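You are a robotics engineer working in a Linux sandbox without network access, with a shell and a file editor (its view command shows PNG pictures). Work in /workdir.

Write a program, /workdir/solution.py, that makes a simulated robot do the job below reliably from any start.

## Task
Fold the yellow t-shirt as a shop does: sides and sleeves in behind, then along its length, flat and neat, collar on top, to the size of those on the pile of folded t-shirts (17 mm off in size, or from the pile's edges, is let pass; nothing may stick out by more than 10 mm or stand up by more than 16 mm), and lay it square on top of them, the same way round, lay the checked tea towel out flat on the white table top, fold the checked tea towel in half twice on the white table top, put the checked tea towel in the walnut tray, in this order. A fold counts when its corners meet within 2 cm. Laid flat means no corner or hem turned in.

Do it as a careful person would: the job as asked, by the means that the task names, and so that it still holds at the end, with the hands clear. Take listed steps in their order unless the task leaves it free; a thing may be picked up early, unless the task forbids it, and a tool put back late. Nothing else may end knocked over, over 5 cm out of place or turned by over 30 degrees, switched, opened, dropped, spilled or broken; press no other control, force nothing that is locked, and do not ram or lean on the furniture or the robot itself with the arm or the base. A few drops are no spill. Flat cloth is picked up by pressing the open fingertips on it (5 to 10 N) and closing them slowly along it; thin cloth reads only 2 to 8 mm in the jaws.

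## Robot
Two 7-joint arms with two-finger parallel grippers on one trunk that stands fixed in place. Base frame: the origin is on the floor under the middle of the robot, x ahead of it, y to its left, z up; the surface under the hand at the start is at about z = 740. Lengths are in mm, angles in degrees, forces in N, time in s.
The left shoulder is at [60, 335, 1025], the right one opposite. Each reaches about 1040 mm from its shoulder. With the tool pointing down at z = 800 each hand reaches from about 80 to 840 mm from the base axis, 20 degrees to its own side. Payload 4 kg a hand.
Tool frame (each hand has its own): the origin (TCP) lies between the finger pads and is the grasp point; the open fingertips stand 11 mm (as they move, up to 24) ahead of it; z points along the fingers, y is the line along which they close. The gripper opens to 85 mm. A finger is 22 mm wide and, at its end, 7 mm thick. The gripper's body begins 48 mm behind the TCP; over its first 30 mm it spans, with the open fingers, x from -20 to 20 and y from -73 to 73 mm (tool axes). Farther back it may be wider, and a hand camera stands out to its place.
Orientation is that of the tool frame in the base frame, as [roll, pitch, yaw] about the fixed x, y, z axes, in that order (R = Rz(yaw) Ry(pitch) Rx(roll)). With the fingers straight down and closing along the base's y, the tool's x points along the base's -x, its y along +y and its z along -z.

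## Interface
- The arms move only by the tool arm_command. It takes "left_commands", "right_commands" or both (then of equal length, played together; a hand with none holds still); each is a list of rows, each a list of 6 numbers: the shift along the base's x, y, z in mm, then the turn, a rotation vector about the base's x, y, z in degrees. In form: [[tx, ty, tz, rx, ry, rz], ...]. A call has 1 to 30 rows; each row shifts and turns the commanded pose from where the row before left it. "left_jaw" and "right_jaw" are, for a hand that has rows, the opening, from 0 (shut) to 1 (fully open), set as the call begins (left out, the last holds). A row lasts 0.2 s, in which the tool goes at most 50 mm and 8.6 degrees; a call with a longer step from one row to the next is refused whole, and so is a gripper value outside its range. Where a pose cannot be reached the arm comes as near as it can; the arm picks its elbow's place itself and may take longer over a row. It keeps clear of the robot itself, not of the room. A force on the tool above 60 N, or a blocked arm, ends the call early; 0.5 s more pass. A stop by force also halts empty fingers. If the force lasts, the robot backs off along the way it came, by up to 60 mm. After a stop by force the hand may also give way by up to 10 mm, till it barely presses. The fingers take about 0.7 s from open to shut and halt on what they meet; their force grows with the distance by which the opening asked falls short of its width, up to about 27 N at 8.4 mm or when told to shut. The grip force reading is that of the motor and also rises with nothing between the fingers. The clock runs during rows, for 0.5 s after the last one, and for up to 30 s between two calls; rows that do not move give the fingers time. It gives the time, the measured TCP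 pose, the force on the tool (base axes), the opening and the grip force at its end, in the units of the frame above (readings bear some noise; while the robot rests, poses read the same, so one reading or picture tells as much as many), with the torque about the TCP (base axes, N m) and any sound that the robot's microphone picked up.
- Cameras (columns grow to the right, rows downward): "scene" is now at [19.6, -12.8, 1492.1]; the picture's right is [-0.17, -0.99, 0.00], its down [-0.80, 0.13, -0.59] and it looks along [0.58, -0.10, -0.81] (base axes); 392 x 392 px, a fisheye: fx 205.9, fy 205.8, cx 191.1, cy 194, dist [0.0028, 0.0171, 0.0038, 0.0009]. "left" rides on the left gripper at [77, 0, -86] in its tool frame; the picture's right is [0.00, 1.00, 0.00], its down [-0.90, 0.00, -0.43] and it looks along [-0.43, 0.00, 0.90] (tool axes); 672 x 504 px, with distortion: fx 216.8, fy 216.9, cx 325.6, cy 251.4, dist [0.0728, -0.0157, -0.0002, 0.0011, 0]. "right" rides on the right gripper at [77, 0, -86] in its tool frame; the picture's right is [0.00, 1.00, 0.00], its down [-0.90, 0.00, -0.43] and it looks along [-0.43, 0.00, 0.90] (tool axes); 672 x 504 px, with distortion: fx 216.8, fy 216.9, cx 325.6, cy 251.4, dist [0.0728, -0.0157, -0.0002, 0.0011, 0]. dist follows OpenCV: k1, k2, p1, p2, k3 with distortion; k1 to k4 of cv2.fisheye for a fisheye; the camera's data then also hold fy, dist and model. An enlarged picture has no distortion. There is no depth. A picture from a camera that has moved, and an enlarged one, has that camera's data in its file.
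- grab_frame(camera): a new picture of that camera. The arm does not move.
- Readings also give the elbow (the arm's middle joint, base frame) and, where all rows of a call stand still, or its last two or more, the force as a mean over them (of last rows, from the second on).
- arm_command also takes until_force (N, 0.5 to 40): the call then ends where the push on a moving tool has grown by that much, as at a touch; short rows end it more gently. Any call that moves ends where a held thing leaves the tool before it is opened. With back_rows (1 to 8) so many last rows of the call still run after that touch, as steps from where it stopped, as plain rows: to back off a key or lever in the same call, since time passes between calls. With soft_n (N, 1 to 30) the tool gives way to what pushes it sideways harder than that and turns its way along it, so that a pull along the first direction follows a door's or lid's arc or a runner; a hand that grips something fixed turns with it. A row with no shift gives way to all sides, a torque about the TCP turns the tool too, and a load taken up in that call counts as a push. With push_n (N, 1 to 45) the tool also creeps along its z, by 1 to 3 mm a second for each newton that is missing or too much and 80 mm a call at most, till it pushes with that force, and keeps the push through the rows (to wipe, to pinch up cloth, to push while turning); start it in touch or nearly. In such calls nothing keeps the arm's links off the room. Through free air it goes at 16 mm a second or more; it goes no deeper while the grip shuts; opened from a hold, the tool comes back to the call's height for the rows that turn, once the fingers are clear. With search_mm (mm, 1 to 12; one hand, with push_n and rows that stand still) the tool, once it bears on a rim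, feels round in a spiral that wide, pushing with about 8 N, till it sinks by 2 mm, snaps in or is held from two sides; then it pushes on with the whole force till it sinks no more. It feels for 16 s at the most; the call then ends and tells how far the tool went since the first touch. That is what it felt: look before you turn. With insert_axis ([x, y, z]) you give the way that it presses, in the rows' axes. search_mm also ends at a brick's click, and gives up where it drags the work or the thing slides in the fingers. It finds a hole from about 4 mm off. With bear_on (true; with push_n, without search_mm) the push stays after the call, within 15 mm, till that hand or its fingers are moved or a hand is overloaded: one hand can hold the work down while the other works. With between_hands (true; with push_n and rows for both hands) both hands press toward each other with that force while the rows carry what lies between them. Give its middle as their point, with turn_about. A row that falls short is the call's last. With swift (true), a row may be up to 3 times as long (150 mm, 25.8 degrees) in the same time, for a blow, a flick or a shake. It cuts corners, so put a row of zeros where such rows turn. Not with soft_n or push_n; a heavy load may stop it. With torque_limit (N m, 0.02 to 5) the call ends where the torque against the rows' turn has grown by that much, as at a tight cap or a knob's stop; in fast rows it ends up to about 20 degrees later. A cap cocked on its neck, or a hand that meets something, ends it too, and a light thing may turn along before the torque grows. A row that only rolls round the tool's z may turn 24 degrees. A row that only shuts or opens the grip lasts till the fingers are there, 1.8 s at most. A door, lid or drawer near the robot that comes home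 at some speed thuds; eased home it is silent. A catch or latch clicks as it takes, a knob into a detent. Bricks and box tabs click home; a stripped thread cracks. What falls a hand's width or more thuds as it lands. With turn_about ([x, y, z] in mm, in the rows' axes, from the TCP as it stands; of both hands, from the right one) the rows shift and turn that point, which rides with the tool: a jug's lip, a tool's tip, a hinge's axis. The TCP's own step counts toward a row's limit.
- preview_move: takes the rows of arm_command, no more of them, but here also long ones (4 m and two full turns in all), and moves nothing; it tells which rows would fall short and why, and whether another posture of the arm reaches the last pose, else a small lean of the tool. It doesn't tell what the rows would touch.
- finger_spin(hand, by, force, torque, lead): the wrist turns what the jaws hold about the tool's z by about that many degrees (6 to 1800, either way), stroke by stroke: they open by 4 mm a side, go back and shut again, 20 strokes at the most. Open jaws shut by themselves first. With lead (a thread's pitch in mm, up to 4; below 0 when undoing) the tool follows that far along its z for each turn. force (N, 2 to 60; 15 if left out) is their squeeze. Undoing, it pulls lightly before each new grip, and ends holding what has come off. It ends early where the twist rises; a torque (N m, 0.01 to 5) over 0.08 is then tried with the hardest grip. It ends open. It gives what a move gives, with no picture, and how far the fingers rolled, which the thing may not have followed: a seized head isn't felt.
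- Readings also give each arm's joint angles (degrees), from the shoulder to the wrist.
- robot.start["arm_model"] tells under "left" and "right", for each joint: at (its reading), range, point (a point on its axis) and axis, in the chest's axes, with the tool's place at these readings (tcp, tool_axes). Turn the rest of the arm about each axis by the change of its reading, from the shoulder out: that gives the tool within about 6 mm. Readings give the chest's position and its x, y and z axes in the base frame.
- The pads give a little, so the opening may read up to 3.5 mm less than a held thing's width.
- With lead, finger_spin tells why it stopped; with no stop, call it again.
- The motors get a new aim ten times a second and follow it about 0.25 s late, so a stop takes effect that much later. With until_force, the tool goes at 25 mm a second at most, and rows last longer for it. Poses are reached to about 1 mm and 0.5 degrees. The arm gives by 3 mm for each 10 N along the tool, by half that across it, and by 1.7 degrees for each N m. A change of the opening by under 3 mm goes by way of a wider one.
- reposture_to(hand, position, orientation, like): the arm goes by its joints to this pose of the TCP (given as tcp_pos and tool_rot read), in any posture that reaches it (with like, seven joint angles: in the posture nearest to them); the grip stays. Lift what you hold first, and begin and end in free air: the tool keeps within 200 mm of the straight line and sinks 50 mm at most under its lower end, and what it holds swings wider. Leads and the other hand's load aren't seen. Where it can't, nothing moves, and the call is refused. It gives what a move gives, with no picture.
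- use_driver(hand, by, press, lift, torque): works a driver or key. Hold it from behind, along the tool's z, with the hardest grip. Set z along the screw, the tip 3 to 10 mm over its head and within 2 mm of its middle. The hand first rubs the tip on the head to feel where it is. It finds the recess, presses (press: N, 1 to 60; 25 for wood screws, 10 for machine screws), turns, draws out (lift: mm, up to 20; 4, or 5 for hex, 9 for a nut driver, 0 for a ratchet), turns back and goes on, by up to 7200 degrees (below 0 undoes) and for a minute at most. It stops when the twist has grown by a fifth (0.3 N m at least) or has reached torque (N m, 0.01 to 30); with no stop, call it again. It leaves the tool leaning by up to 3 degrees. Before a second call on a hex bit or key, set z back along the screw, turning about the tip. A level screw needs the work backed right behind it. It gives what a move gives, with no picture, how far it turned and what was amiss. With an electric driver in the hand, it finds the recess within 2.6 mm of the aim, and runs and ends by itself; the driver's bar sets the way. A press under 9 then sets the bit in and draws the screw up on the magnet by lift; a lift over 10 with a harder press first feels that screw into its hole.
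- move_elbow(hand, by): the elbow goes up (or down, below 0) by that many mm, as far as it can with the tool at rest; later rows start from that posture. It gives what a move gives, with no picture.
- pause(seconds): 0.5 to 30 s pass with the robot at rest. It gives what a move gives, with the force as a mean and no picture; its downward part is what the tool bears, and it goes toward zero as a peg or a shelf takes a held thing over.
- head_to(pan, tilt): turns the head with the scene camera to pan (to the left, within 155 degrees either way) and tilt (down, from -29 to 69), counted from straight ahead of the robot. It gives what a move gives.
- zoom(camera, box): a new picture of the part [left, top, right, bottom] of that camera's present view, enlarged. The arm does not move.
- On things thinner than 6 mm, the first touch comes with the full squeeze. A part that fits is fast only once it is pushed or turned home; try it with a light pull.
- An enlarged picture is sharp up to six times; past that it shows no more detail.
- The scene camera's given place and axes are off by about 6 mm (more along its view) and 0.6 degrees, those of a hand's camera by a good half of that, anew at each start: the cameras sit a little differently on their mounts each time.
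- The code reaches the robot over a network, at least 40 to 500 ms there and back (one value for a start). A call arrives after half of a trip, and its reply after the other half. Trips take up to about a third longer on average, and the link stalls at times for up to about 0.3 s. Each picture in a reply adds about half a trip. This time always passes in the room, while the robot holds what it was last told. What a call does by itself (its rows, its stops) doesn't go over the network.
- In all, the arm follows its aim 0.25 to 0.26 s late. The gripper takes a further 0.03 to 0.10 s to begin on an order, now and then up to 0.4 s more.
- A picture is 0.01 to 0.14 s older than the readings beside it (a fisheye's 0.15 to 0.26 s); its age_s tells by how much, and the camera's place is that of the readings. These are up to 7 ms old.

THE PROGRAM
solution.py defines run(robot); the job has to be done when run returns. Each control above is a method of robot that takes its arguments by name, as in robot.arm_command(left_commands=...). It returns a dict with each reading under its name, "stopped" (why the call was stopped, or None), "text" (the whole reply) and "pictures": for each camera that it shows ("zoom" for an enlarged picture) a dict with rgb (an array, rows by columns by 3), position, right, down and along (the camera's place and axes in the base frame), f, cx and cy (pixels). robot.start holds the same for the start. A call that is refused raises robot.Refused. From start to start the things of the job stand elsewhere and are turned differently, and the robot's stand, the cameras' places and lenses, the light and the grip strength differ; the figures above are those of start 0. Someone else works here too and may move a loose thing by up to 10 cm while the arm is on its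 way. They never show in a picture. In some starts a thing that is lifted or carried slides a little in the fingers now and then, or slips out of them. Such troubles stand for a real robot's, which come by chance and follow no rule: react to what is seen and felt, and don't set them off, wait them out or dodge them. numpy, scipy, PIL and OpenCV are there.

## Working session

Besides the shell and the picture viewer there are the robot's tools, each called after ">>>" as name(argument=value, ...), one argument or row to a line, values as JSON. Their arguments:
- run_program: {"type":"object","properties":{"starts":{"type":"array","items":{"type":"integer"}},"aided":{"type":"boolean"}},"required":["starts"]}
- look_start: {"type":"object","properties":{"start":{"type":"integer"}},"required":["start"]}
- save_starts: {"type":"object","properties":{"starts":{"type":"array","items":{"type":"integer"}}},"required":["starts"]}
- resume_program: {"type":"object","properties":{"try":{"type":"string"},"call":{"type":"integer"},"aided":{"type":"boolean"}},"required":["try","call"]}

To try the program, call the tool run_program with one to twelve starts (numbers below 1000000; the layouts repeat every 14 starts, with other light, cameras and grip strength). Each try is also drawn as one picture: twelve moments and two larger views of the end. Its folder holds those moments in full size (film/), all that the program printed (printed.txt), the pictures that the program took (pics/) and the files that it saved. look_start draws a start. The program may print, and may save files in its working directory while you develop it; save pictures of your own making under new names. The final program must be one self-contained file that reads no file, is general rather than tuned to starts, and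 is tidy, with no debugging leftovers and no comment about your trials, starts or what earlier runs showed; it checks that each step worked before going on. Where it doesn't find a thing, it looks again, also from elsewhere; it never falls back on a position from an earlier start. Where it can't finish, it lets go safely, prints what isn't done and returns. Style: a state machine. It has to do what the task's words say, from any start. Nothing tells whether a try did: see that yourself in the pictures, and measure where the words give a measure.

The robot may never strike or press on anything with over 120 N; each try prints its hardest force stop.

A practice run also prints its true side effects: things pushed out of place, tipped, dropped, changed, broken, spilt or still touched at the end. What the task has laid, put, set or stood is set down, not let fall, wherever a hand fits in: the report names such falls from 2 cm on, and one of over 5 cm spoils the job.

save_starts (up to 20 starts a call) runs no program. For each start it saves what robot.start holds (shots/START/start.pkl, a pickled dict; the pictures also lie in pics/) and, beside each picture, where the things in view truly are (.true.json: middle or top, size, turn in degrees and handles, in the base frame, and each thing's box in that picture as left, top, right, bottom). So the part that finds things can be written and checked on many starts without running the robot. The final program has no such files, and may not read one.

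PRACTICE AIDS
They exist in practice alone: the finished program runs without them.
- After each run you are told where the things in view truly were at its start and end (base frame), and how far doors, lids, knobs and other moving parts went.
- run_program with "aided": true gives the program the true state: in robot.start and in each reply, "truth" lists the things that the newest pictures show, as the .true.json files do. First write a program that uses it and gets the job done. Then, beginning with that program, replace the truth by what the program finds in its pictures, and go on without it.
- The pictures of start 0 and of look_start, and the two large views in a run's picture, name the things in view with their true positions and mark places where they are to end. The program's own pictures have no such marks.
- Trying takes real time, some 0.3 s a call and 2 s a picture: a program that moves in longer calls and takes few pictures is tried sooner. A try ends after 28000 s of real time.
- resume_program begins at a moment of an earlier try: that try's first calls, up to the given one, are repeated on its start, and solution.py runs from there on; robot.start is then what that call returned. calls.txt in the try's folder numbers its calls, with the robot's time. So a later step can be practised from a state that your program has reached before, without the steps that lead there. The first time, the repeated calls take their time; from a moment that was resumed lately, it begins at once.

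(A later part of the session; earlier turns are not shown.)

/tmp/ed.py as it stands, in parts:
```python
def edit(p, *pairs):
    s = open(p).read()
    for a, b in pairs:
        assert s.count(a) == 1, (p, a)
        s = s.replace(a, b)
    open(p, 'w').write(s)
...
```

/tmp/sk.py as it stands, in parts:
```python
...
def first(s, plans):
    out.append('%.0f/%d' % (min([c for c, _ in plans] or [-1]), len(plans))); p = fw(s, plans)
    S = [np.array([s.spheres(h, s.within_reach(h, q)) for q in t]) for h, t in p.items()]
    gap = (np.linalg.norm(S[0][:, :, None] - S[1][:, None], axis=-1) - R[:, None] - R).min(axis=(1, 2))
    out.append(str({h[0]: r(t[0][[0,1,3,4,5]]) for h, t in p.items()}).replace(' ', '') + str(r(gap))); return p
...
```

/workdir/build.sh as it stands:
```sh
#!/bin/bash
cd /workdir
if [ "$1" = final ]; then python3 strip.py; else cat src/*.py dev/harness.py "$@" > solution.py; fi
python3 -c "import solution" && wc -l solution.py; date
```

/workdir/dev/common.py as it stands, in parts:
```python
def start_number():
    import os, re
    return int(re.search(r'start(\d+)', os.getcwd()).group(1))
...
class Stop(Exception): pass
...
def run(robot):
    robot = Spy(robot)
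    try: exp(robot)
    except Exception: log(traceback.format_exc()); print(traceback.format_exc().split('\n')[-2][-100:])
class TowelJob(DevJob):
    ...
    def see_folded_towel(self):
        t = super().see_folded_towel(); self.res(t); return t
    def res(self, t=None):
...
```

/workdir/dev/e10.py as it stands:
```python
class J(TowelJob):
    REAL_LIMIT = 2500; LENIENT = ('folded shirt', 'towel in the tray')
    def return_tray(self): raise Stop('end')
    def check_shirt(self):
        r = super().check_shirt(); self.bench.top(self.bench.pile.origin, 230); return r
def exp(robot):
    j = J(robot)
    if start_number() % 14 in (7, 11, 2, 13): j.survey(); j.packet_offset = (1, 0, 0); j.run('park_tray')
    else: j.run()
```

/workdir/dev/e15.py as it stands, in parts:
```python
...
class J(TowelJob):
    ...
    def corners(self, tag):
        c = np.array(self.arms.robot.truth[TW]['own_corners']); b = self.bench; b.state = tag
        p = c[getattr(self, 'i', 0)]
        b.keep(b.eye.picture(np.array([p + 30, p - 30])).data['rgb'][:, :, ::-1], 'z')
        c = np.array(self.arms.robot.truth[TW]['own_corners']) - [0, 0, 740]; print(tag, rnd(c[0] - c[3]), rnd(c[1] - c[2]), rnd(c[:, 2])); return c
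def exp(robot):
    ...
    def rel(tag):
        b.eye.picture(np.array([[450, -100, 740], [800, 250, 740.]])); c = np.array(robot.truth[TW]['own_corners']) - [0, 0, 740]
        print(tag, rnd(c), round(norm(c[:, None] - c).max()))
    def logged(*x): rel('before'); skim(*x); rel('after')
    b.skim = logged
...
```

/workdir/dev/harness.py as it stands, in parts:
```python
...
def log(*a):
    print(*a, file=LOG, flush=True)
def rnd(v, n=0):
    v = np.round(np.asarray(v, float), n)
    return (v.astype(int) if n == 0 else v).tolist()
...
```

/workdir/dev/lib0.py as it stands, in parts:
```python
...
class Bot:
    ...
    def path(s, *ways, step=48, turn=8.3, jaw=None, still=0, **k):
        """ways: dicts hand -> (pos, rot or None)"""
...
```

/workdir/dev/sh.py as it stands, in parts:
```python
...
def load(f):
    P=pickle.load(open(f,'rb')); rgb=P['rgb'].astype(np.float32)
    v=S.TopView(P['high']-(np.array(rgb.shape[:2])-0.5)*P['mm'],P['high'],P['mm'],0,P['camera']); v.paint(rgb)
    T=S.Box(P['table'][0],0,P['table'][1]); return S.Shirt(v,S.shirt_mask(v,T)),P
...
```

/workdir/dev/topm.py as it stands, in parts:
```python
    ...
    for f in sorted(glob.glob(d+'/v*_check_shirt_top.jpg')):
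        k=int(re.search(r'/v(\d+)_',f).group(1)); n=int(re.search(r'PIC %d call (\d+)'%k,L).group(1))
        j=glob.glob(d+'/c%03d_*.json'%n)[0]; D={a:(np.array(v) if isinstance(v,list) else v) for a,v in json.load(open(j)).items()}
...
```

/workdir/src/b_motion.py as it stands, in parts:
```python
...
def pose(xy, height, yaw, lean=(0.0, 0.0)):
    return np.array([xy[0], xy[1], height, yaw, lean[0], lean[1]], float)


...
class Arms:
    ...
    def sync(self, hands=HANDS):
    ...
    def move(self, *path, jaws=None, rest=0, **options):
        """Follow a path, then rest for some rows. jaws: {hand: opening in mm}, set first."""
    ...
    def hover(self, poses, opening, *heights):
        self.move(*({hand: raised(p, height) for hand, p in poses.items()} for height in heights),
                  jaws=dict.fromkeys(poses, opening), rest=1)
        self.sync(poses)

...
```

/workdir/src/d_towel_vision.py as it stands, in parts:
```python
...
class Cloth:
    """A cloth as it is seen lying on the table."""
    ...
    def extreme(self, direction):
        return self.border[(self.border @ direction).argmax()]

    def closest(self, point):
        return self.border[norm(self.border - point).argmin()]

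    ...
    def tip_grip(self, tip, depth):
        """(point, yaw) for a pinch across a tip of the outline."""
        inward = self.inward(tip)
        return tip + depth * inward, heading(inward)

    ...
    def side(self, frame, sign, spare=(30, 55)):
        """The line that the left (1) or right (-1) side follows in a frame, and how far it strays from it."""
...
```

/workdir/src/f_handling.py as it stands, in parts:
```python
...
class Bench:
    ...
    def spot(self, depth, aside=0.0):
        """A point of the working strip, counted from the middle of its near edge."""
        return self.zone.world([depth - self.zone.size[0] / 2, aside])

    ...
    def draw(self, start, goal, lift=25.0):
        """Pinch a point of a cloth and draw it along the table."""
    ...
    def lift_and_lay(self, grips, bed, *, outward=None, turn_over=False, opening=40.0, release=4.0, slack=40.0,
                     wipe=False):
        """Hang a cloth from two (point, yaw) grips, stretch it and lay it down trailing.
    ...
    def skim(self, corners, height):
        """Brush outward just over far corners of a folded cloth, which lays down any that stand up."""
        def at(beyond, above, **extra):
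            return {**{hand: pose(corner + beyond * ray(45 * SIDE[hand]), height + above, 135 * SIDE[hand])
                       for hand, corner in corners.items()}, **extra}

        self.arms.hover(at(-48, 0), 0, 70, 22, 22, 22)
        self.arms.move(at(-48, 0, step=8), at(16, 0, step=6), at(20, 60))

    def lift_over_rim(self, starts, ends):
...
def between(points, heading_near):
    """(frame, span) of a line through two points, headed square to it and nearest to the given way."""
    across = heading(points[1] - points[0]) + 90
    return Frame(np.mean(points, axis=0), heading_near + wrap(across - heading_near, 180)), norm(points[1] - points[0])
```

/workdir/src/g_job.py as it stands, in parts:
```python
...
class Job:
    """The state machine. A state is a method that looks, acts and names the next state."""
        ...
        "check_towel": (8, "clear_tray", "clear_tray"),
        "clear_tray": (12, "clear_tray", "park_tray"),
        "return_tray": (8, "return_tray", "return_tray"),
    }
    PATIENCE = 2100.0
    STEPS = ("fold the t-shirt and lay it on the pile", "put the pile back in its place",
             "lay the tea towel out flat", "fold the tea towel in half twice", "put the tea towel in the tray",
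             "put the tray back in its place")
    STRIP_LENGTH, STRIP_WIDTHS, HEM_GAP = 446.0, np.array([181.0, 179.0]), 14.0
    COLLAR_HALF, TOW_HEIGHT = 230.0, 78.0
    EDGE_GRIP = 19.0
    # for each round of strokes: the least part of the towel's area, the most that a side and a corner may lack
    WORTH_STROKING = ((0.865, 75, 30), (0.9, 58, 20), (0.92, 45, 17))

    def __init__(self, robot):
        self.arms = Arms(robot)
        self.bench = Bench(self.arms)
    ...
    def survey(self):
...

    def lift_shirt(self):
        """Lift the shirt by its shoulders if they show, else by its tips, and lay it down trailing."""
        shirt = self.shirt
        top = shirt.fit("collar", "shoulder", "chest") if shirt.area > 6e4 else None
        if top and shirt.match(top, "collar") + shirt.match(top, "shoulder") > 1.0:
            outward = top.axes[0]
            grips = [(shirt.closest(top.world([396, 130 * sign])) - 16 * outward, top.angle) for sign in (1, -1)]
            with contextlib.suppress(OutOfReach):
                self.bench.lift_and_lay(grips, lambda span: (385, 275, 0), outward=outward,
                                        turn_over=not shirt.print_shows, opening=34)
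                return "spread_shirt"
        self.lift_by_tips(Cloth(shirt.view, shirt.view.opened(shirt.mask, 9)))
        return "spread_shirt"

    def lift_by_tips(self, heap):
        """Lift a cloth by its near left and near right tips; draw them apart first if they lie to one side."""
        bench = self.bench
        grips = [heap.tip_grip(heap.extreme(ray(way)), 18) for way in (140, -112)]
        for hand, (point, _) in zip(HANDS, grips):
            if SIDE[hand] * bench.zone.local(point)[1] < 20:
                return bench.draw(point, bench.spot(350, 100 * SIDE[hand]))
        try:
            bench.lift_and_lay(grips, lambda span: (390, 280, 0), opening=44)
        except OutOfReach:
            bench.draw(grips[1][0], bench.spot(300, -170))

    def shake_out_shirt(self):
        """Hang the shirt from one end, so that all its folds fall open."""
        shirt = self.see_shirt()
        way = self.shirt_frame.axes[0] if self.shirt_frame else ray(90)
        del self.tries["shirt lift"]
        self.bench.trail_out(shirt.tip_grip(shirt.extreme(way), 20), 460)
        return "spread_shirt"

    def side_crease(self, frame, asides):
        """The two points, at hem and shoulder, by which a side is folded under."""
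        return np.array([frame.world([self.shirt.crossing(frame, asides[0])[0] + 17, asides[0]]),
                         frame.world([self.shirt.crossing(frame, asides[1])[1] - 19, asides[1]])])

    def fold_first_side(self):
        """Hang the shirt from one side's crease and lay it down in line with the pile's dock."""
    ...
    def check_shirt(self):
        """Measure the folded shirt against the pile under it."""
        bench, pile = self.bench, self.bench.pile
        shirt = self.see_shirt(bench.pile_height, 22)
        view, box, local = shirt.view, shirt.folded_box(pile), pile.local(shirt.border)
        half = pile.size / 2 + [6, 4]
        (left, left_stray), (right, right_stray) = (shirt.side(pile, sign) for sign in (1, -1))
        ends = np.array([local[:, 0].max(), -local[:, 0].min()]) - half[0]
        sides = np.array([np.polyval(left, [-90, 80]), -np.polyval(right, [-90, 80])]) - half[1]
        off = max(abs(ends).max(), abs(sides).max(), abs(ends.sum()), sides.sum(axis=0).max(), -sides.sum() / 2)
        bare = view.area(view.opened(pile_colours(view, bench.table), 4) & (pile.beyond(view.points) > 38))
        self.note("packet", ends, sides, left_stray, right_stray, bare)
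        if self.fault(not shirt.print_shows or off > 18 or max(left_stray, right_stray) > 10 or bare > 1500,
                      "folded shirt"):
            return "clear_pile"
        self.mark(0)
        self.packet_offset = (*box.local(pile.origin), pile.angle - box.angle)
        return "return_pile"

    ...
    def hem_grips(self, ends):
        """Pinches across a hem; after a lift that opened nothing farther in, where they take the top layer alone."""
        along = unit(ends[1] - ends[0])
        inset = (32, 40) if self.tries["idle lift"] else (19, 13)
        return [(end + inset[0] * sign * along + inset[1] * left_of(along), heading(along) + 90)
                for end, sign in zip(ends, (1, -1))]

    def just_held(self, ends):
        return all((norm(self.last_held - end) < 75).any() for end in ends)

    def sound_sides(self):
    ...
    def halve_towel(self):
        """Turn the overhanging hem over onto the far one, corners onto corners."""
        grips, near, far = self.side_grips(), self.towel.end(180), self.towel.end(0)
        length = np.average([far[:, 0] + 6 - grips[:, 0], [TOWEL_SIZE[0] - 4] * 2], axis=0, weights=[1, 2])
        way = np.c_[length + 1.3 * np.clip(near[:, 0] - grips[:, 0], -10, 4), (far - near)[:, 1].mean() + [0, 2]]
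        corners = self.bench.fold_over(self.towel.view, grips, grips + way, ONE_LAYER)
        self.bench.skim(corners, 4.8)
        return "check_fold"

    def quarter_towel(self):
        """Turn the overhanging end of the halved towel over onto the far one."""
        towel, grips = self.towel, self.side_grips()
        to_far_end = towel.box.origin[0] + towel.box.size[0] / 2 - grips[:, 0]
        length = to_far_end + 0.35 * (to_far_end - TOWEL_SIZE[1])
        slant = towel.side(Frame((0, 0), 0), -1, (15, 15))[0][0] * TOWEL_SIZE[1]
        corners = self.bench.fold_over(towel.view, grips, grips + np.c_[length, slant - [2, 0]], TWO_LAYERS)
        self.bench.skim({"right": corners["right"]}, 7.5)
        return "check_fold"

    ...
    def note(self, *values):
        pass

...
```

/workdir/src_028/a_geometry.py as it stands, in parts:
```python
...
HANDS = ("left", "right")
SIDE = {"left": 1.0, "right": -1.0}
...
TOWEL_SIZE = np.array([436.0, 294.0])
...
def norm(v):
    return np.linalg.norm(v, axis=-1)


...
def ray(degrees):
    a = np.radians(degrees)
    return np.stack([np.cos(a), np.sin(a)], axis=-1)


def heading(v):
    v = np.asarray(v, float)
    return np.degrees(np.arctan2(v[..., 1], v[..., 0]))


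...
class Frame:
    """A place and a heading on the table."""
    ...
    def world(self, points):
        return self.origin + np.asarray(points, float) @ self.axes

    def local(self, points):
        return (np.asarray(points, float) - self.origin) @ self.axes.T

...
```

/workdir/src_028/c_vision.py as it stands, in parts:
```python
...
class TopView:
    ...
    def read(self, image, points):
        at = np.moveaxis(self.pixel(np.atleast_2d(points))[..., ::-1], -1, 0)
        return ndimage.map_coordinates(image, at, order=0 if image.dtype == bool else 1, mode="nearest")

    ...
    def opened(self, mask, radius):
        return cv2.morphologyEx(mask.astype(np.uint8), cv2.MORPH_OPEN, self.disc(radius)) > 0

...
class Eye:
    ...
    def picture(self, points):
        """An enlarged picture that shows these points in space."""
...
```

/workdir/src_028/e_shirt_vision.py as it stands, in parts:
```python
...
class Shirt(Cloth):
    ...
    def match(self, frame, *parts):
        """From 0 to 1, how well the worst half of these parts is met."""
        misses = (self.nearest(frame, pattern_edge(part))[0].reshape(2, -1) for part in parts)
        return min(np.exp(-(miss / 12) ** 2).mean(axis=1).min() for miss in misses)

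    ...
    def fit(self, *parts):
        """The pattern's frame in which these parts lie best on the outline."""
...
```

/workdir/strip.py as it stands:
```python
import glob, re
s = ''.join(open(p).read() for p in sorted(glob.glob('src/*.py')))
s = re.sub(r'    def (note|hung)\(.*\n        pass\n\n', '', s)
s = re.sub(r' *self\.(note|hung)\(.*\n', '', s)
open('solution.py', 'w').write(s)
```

View /workdir/viz/m.jpg

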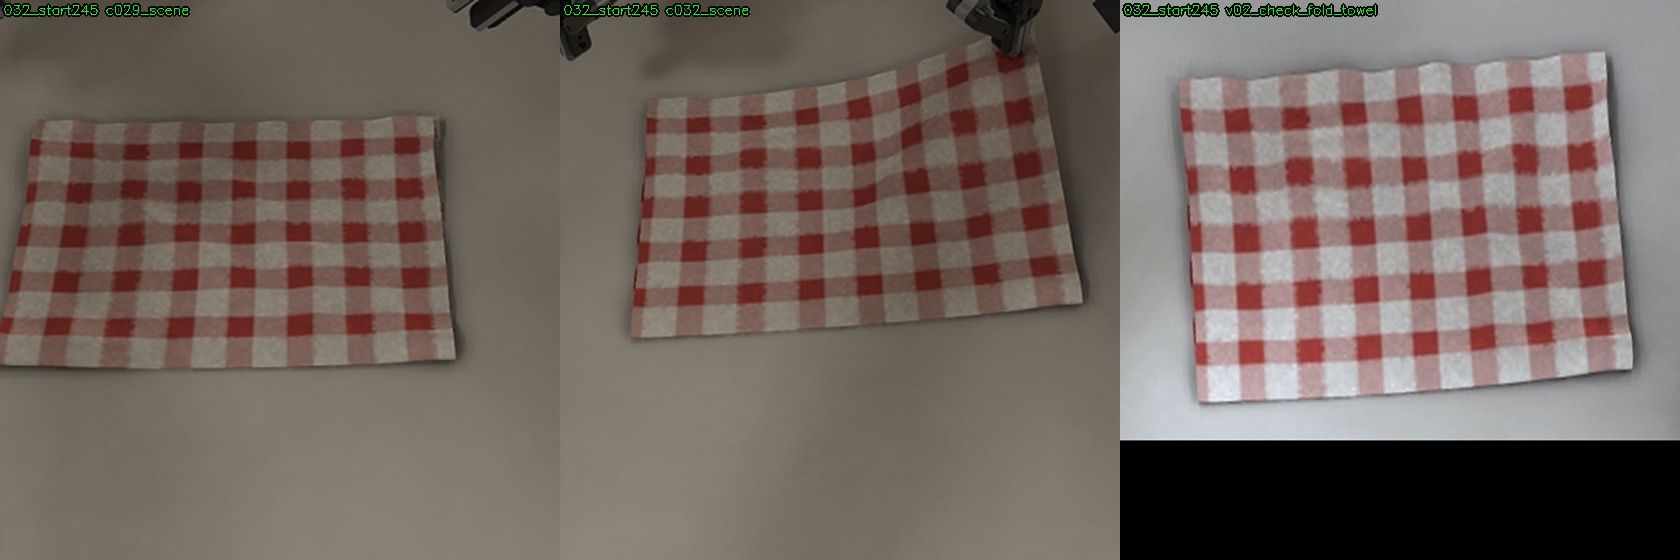

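```bash
cd /workdir; grep -A8 "^STATE check_fold call 32" runs/032_start245/log.txt | cut -c1-150; for f in runs/02[3-9]*/log.txt; do awk -v f=$f '/^STATE/{s=$2} /left the tool/ && !/!!/{print s}' $f; done | sort | uniq -c; grep -h -B3 -A3 "left the tool" runs/029_start309/log.txt | cut -c1-200 | head -20; sed -n '/^3[0-4] /,+1p' runs/031_start245/log.txt | cut -c1-150
```

```text
STATE check_fold call 32 sim 293.7 real 79
33 arm_command real 5.4 (84) sim 298.5 rows 20  
      l [379.5, 519.9, 1023.8] F[0.5, -0.5, -0.5] w0.0 g24 q[-30, 10, 1, 100, 0, 70, 31]
      r [379.3, -516.9, 1020.2] F[0.6, 0.4, 0.1] w0.2 g23 q[-42, 11, -13, 100, 2, 70, 28]
34 zoom real 1.1 (85)
35 zoom real 0.9 (86)
36 zoom real 0.7 (87)
PIC 2 call 36
   T checke {'own_corners': [[787, 202, 750], [806, -86, 747], [807, -88, 745], [787, 203, 741]], 'lies_open': 0.51, 'top_z': 751, 'corners': [[572, 1
     20 lift_towel
30 zoom real 1.0 (86)
31 zoom real 1.0 (87)
32 zoom real 0.9 (88)
PIC 2 call 32
33 zoom real 1.2 (90)
PIC 3 call 33
34 arm_command real 5.1 (95) sim 297.0 rows 16 {'left_jaw': 0.0} 
      l [735.6, 202.6, 788.2] F[0.2, -0.3, -0.3] w0.2 g24 q[6, 68, -17, 40, 16, 74, 28]
```

```bash
cd /workdir; python3 - <<'EOF'
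e=open('/workdir/dev/e15.py').read(); e=e[:e.index('    def logged')]
e+='''    def test(corners, height):
        def at(beyond, above, **extra):
            return {**{hand: pose(corner + beyond * ray(45 * SIDE[hand]), above, 135 * SIDE[hand]) for hand, corner in corners.items()}, **extra}
        def hs(tag):
            keep = dict(a.at); a.sync(); print(tag, [rnd(a.at[h][2], 1) for h in HANDS], [rnd(a.reading[h + '_joint angles'][2], 1) for h in HANDS], [rnd(a.at[h][4:]) for h in HANDS]); a.at = keep
        rel('before')
        a.move(at(-48, 75), at(-48, 27), jaws=dict.fromkeys(HANDS, 8), rest=3); hs('27')
        for i in range(2): a.move(at(-48, 27), rest=1); hs('27')
        a.sync()
        for h in (8, 6):
            a.move(at(-48, 27), at(-48, h, step=8), rest=1); hs(h); a.move(at(-10, h, step=6)); hs(h); a.move(at(22, h, step=6)); hs(h); a.move(at(26, 40), at(-48, 40)); rel('after')
        raise Stop('end')
    b.skim = test
    j.see_folded_towel(); j.run('halve_towel')
'''
open('/workdir/dev/e16.py','w').write(e)
EOF
./build.sh dev/common.py dev/e16.py
```

```text
2279 solution.py
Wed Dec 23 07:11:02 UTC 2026
```

>>> resume_program(
  try="025_start245",
  call=144,
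  aided=true,
)

```text
start 245: the program ran to its end; ended at 308 s after 42 calls; force stops 0; side effects: none; picture: runs/033_start245/film.png
truly, at the start (base frame, mm): yellow t-shirt middle [778.0, 440.0, 773.0], its own corners (two of the hem, then the upper outer ends) [[727.0, 360.0, 742.0], [703.0, 535.0, 745.0], [773.0, 508.0, 741.0], [782.0, 419.0, 741.0]], the middle of its top edge [795.0, 505.0, 742.0], 19% lying open; checked tea towel middle [536.0, 351.0, 763.0], its own corners [[489.0, 358.0, 741.0], [454.0, 304.0, 774.0], [639.0, 329.0, 741.0], [611.0, 456.0, 743.0]], 20% lying open; white table top top [699.0, 10.0, 740.0], turned 90.0 degrees; linen tray top [788.0, -356.0, 746.0], turned 76.0 degrees; folded blue t-shirt middle [511.0, -268.0, 771.0], turned -2.0 degrees; folded green t-shirt middle [522.0, -258.0, 750.0], turned -5.0 degrees
truly, at the end (base frame, mm): yellow t-shirt middle [778.0, 440.0, 773.0], its own corners (two of the hem, then the upper outer ends) [[727.0, 360.0, 742.0], [703.0, 535.0, 745.0], [773.0, 508.0, 741.0], [782.0, 419.0, 741.0]], the middle of its top edge [795.0, 505.0, 742.0], 19% lying open; checked tea towel middle [684.0, 56.0, 742.0], its own corners [[779.0, 209.0, 750.0], [798.0, -86.0, 744.0], [794.0, -87.0, 744.0], [782.0, 206.0, 741.0]], 51% lying open; white table top top [699.0, 10.0, 740.0], turned 90.0 degrees; folded green t-shirt middle [522.0, -258.0, 750.0], turned -5.0 degrees; folded blue t-shirt middle [511.0, -268.0, 771.0], turned -2.0 degrees; walnut tray middle [788.0, -356.0, 755.0], turned 76.0 degrees
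before [[756, 232, 23], [763, -54, 6], [764, -59, 6], [765, 233, 1]] 292
27 [29.3, 30.5] [21.6, 32.5] [[0, 0], [6, 3]]
27 [29.1, 30.4] [21.6, 32.5] [[0, 0], [6, 3]]
27 [29.2, 30.5] [21.6, 32.5] [[0, 0], [6, 3]]
8 [6.9, 5.8] [21.5, 32.5] [[0, 0], [5, 2]]
8 [7.9, 5.7] [21.6, 32.0] [[0, 0], [7, 3]]
8 [7.6, 5.6] [21.5, 31.8] [[3, -1], [9, 4]]
after [[761, 237, 14], [765, -56, 6], [764, -59, 5], [765, 233, 1]] 296
6 [5.7, 2.2] [21.3, 31.3] [[0, 0], [5, 3]]
6 [5.1, 2.6] [21.4, 31.1] [[0, 0], [7, 3]]
6 [7.1, 2.5] [21.2, 30.9] [[3, -1], [9, 3]]
after [[779, 209, 10], [798, -86, 4], [794, -87, 4], [782, 206, 1]] 296
<run_path>.Stop: end
```

```bash
cd /workdir; cat > /tmp/e3.py <<'EOF'
import sys; sys.path.insert(0,'/tmp')
from ed import *
edit('src/f_handling.py',
('''        self.arms.hover(at(-48, 0), 0, 70, 22, 22, 22)
        self.arms.move(at(-48, 0, step=8), at(16, 0, step=6), at(20, 60))
''','''        for heights in ((70, 20), (3, 3)):
            self.arms.hover(at(-48, 0), 8, *heights)
        self.arms.move(at(-48, 0), at(22, 0, step=6), at(28, 50))
'''))
edit('src/g_job.py',('skim(corners, 4.8)','skim(corners, 6)'),('corners["right"]}, 7.5)','corners["right"]}, 9)'),
('''        length = to_far_end + 0.35 * (to_far_end - TOWEL_SIZE[1])''','''        length = to_far_end + 1 + 0.35 * (to_far_end - TOWEL_SIZE[1])'''),
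('np.array([181.0, 179.0])','np.array([180.0, 176.0])'),
('''        off = max(abs(ends).max(), abs(sides).max(), abs(ends.sum()), sides.sum(axis=0).max(), -sides.sum() / 2)
''','''        off = max(abs(ends).max(), abs(sides).max(), abs(ends.sum()), abs(sides.sum()) / 2)
'''),
('off > 18 or max(left_stray','off > 20 or max(left_stray'))
between('src/g_job.py','    def lift_shirt(self):','    def shake_out_shirt(self):','''    def lift_shirt(self):
        """Lift the shirt by its shoulders or its hem if they show, else by its tips, and lay it down trailing."""
        shirt = self.shirt
        for ends, outward, turn_over in self.shirt_ends() if shirt.area > 8e4 else ():
            with contextlib.suppress(OutOfReach):
                self.note("by end", ends, turn_over)
                self.last_held = self.bench.lift_and_lay(
                    [(end - 16 * outward, heading(outward)) for end in ends], lambda span: (385, 275, 0),
                    outward=outward, turn_over=turn_over, opening=34)
                return "spread_shirt"
        self.lift_by_tips(Cloth(shirt.view, shirt.view.opened(shirt.mask, 9)))
        return "spread_shirt"

    def shirt_ends(self):
        """(two points, outward direction, whether to turn the shirt over) for the ends that show, best first."""
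        shirt = self.shirt
        top, bottom = shirt.fit("collar", "shoulder", "chest"), shirt.fit("hem", "waist", "chest")
        shoulders, hem = ([shirt.closest(frame.world([along, 130 * sign])) for sign in (1, -1)]
                          for frame, along in ((top, 396), (bottom, 0)))
        likeness = shirt.match(top, "collar") + shirt.match(top, "shoulder")
        top_shows = likeness > (1.3 if self.just_held(shoulders) else 0.85)
        hem_shows = shirt.match(bottom, "hem", "waist") > 0.4 and not self.just_held(hem)
        face_down = top_shows and not shirt.print_shows
        found = [(shoulders, top.axes[0], face_down)] if top_shows else []
        found += [(hem, -bottom.axes[0], face_down)] if hem_shows else []
        return found[::-1] if face_down else found

    def just_held(self, ends):
        return all((norm(self.last_held - end) < 75).any() for end in ends)

    def lift_by_tips(self, heap):
        """Lift a cloth by its near left and near right tips; draw them apart first if they lie to one side."""
        bench = self.bench
        *grips, trailing = (heap.tip_grip(heap.extreme(ray(way)), 18) for way in (140, -112, 180))
        for hand, (point, _) in zip(HANDS, grips):
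            if SIDE[hand] * bench.zone.local(point)[1] < 20:
                bench.draw(point, bench.spot(350, 100 * SIDE[hand]))
                return
        if self.just_held(point for point, _ in grips):
            grips = [max(grips, key=lambda grip: norm(grip[0] - trailing[0])), trailing]
        try:
            self.last_held = bench.lift_and_lay(grips, lambda span: (390, 280, 0), opening=44)
        except OutOfReach:
            bench.draw(grips[1][0], bench.spot(300, -170))

''')
edit('src/g_job.py',('''                for end, sign in zip(ends, (1, -1))]

    def just_held(self, ends):
        return all((norm(self.last_held - end) < 75).any() for end in ends)
''','''                for end, sign in zip(ends, (1, -1))]
'''))
EOF
python3 /tmp/e3.py; ./build.sh dev/common.py dev/e10.py; cat > /tmp/se.py <<'EOF'
import sys,glob,re,numpy as np
sys.path.insert(0,'/workdir/dev'); from sh import *
def held(f):
    d=f.rsplit('/',1)[0]; k=int(re.search(r'/v(\d+)_',f).group(1)); L=open(d+'/log.txt').read(); L=L[:L.index('PIC %d call'%k)]
    i=L.rfind('STATE lift_shirt'); seg=L[i:]
    if i<0 or 'SPAN' not in seg or seg.count('STATE')>2: return np.empty((0,2))
    m=re.search(r"'left_jaw': 0.36.*\n +l (\[.*?\]).*\n +r (\[.*?\])",seg); return np.array([eval(m.group(1))[:2],eval(m.group(2))[:2]])
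for f in sys.argv[1:]:
    s,P=load(f); j=S.Job.__new__(S.Job); j.shirt=s; j.last_held=held(f)
    r=j.shirt_ends() if s.area>8e4 else []
    print(f.split('start')[1][:7],'a%d'%(s.area/1e3),[(int(S.heading(o)),'T' if t else 'k') for e,o,t in r],end=' | ')
EOF
python3 /tmp/se.py runs/029_start308/v1*_spread_shirt_shirt.pkl runs/029_start311/v[12]*_spread_shirt_shirt.pkl; echo; python3 /tmp/se.py runs/029_*/v0[23]*_spread_shirt_shirt.pkl runs/028_*/v0[23]*_spread_shirt_shirt.pkl
```

```text
2260 solution.py
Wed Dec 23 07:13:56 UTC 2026
308/v12 a62 [] | 308/v13 a66 [] | 308/v14 a55 [] | 308/v15 a67 [] | 308/v16 a116 [(-97, 'T')] | 308/v17 a107 [(169, 'k')] | 308/v18 a124 [(1, 'k')] | 308/v19 a130 [(1, 'k'), (-177, 'k')] | 311/v12 a37 [] | 311/v13 a54 [] | 311/v14 a62 [] | 311/v15 a57 [] | 311/v16 a62 [] | 311/v17 a83 [(176, 'T')] | 311/v18 a101 [(-179, 'T')] | 311/v19 a111 [(-178, 'k')] | 311/v21 a63 [] | 311/v22 a80 [] | 311/v23 a114 [(-160, 'k')] | 311/v24 a116 [(173, 'T')] | 311/v25 a107 [(178, 'T'), (-1, 'T')] | 
308/v02 a42 [] | 308/v03 a109 [(-178, 'k')] | 309/v02 a42 [] | 309/v03 a105 [(-177, 'k')] | 310/v02 a41 [] | 310/v03 a107 [(-172, 'k')] | 311/v02 a40 [] | 311/v03 a104 [(-171, 'k')] | 312/v02 a43 [] | 312/v03 a107 [(-178, 'k')] | 313/v02 a41 [] | 313/v03 a107 [(-174, 'k')] | 314/v02 a43 [] | 314/v03 a110 [(178, 'k')] | 315/v02 a42 [] | 315/v03 a106 [(-177, 'k')] | 316/v02 a41 [] | 316/v03 a106 [(172, 'k')] | 317/v02 a42 [] | 317/v03 a113 [(172, 'k')] | 318/v02 a43 [] | 318/v03 a109 [(177, 'k'), (-4, 'k')] | 319/v02 a41 [] | 319/v03 a101 [(-178, 'k')] | 280/v02 a43 [] | 280/v03 a106 [(-179, 'k')] | 283/v02 a39 [] | 283/v03 a102 [(-170, 'k')] | 284/v02 a43 [] | 284/v03 a106 [(-177, 'k')] | 286/v02 a42 [] | 286/v03 a107 [(177, 'k')] | 290/v02 a42 [] | 290/v03 a107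 [(179, 'k')] | 
```

```bash
cd /workdir; cat > /tmp/e4.py <<'EOF'
import sys; sys.path.insert(0,'/tmp')
from ed import *
edit('src/g_job.py',
('''                self.last_held = self.bench.lift_and_lay(
                    [(end - 16 * outward, heading(outward)) for end in ends], lambda span: (385, 275, 0),
                    outward=outward, turn_over=turn_over, opening=34)
''','''                self.hang_shirt([(end - 16 * outward, heading(outward)) for end in ends], 385,
                                outward=outward, turn_over=turn_over, opening=34)
'''),
('''    def shirt_ends(self):''','''    def hang_shirt(self, grips, length, **how):
        ends = self.bench.lift_and_lay(grips, lambda span: (length, length - 110, 0), **how)
        self.last_held = np.linspace(*ends, 9)

    def shirt_ends(self):'''),
('''            self.last_held = bench.lift_and_lay(grips, lambda span: (390, 280, 0), opening=44)
''','''            self.hang_shirt(grips, 390, opening=44)
'''))
EOF
python3 /tmp/e4.py; ./build.sh dev/common.py dev/e10.py; (timeout 280 python3 dev/fake4.py 0 5 | tail -4) ; (timeout 280 python3 dev/fake6.py 7 | tail -3)
cat > dev/e17.py <<'EOF'
class J(TowelJob):
    REAL_LIMIT = 2600; LENIENT = ('folded shirt', 'towel in the tray')
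    def return_tray(self): raise Stop('end')
    def spread_shirt(self):
        r = super().spread_shirt()
        return 'shake_out_shirt' if self.visits['spread_shirt'] == 1 else r
    def check_shirt(self):
        r = super().check_shirt(); self.bench.top(self.bench.pile.origin, 230); raise Stop('end')
def exp(robot):
    j = J(robot); b = j.bench; skim = b.skim
    def rel(tag):
        b.eye.picture(np.array([[450, -100, 740], [800, 250, 740.]])); b.state = tag; j.res()
    def logged(*x): rel('preskim'); skim(*x); rel('posskim')
    b.skim = logged
    if start_number() % 14 in (7, 11, 2, 13): j.survey(); j.packet_offset = (1, 0, 0); j.run('park_tray')
    else:
        j.shirt_frame = Frame((0, 0), [90, -90, 180, 130, -130][start_number() % 5]); j.run()
EOF
./build.sh dev/common.py dev/e17.py
```

```text
2263 solution.py
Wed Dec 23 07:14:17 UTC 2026
sol.Stop: ok
0 y0 30.0 sim 231 cpu 4 tray->[884, -385, 96]/7 d_s:0 heap->[488, 370] shi:37 shi:2 fir:19 heap->[924, 370] fir:58 sec:13 _pi:5 pile->[486, -170, 90] ont:58 ont:4 n_p:6 pile->[603, -457, 118]
sol.Stop: ok
5 y0 30.0 sim 228 cpu 4 tray->[844, -385, 96]/7 d_s:0 heap->[488, 370] shi:37 shi:2 fir:19 heap->[924, 370] fir:57 sec:20 _pi:4 pile->[547, -171, 97] ont:67 ont:4 n_p:4 pile->[581, -371, 88]
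Not done: fold the t-shirt and lay it on the pile; put the pile back in its place
7 sim 379 cpu 5
survey park_tray spread_towel lift_towel spread_towel shift_towel spread_towel shift_towel spread_towel lift_towel spread_towel smooth_towel spread_towel edge_towel halve_towel check_fold edge_towel edge_towel quarter_towel check_fold edge_towel fetch_tray fetch_tray edge_towel load_tray check_towel return_tray return_tray 
2271 solution.py
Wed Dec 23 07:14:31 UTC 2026
```

```bash
cd /workdir; ls; ls src dev | head -100; cat dev/e17.py; cat build.sh; wc -l src/*.py solution.py
```

```text
build.sh
dev
log.txt
mont.py
pics
runs
shots
solution.py
src
src_009
src_010
src_011
src_016
src_019
src_021
src_023
src_025
src_027
src_028
start0
strip.py
viz
dev:
common.py
corr4.pkl
cz.py
e1.py
e10.py
e11.py
e12.py
e13.py
e14.py
e15.py
e16.py
e17.py
e2.py
e3.py
e4.py
e5.py
e6.py
e7.py
e8.py
e9.py
fake.py
fake2.py
fake3.py
fake4.py
fake5.py
fake6.py
grips.py
harness.py
lg.sh
lib0.py
off.py
p.py
r.py
r.sh
s.sh
sh.py
st.py
t1.py
t2.py
t3.py
t4.py
t5.py
t6.py
t7.py
t8.py
tl.sh
topm.py
w.py

src:
a_geometry.py
b_motion.py
c_vision.py
d_towel_vision.py
e_shirt_vision.py
f_handling.py
g_job.py
class J(TowelJob):
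    REAL_LIMIT = 2600; LENIENT = ('folded shirt', 'towel in the tray')
    def return_tray(self): raise Stop('end')
    def spread_shirt(self):
        r = super().spread_shirt()
        return 'shake_out_shirt' if self.visits['spread_shirt'] == 1 else r
    def check_shirt(self):
        r = super().check_shirt(); self.bench.top(self.bench.pile.origin, 230); raise Stop('end')
def exp(robot):
    j = J(robot); b = j.bench; skim = b.skim
    def rel(tag):
        b.eye.picture(np.array([[450, -100, 740], [800, 250, 740.]])); b.state = tag; j.res()
    def logged(*x): rel('preskim'); skim(*x); rel('posskim')
    b.skim = logged
    if start_number() % 14 in (7, 11, 2, 13): j.survey(); j.packet_offset = (1, 0, 0); j.run('park_tray')
    else:
        j.shirt_frame = Frame((0, 0), [90, -90, 180, 130, -130][start_number() % 5]); j.run()
#!/bin/bash
cd /workdir
if [ "$1" = final ]; then python3 strip.py; else cat src/*.py dev/harness.py "$@" > solution.py; fi
python3 -c "import solution" && wc -l solution.py; date
   113 src/a_geometry.py
   348 src/b_motion.py
   274 src/c_vision.py
   191 src/d_towel_vision.py
    68 src/e_shirt_vision.py
   505 src/f_handling.py
   644 src/g_job.py
  2271 solution.py
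  4414 total
```

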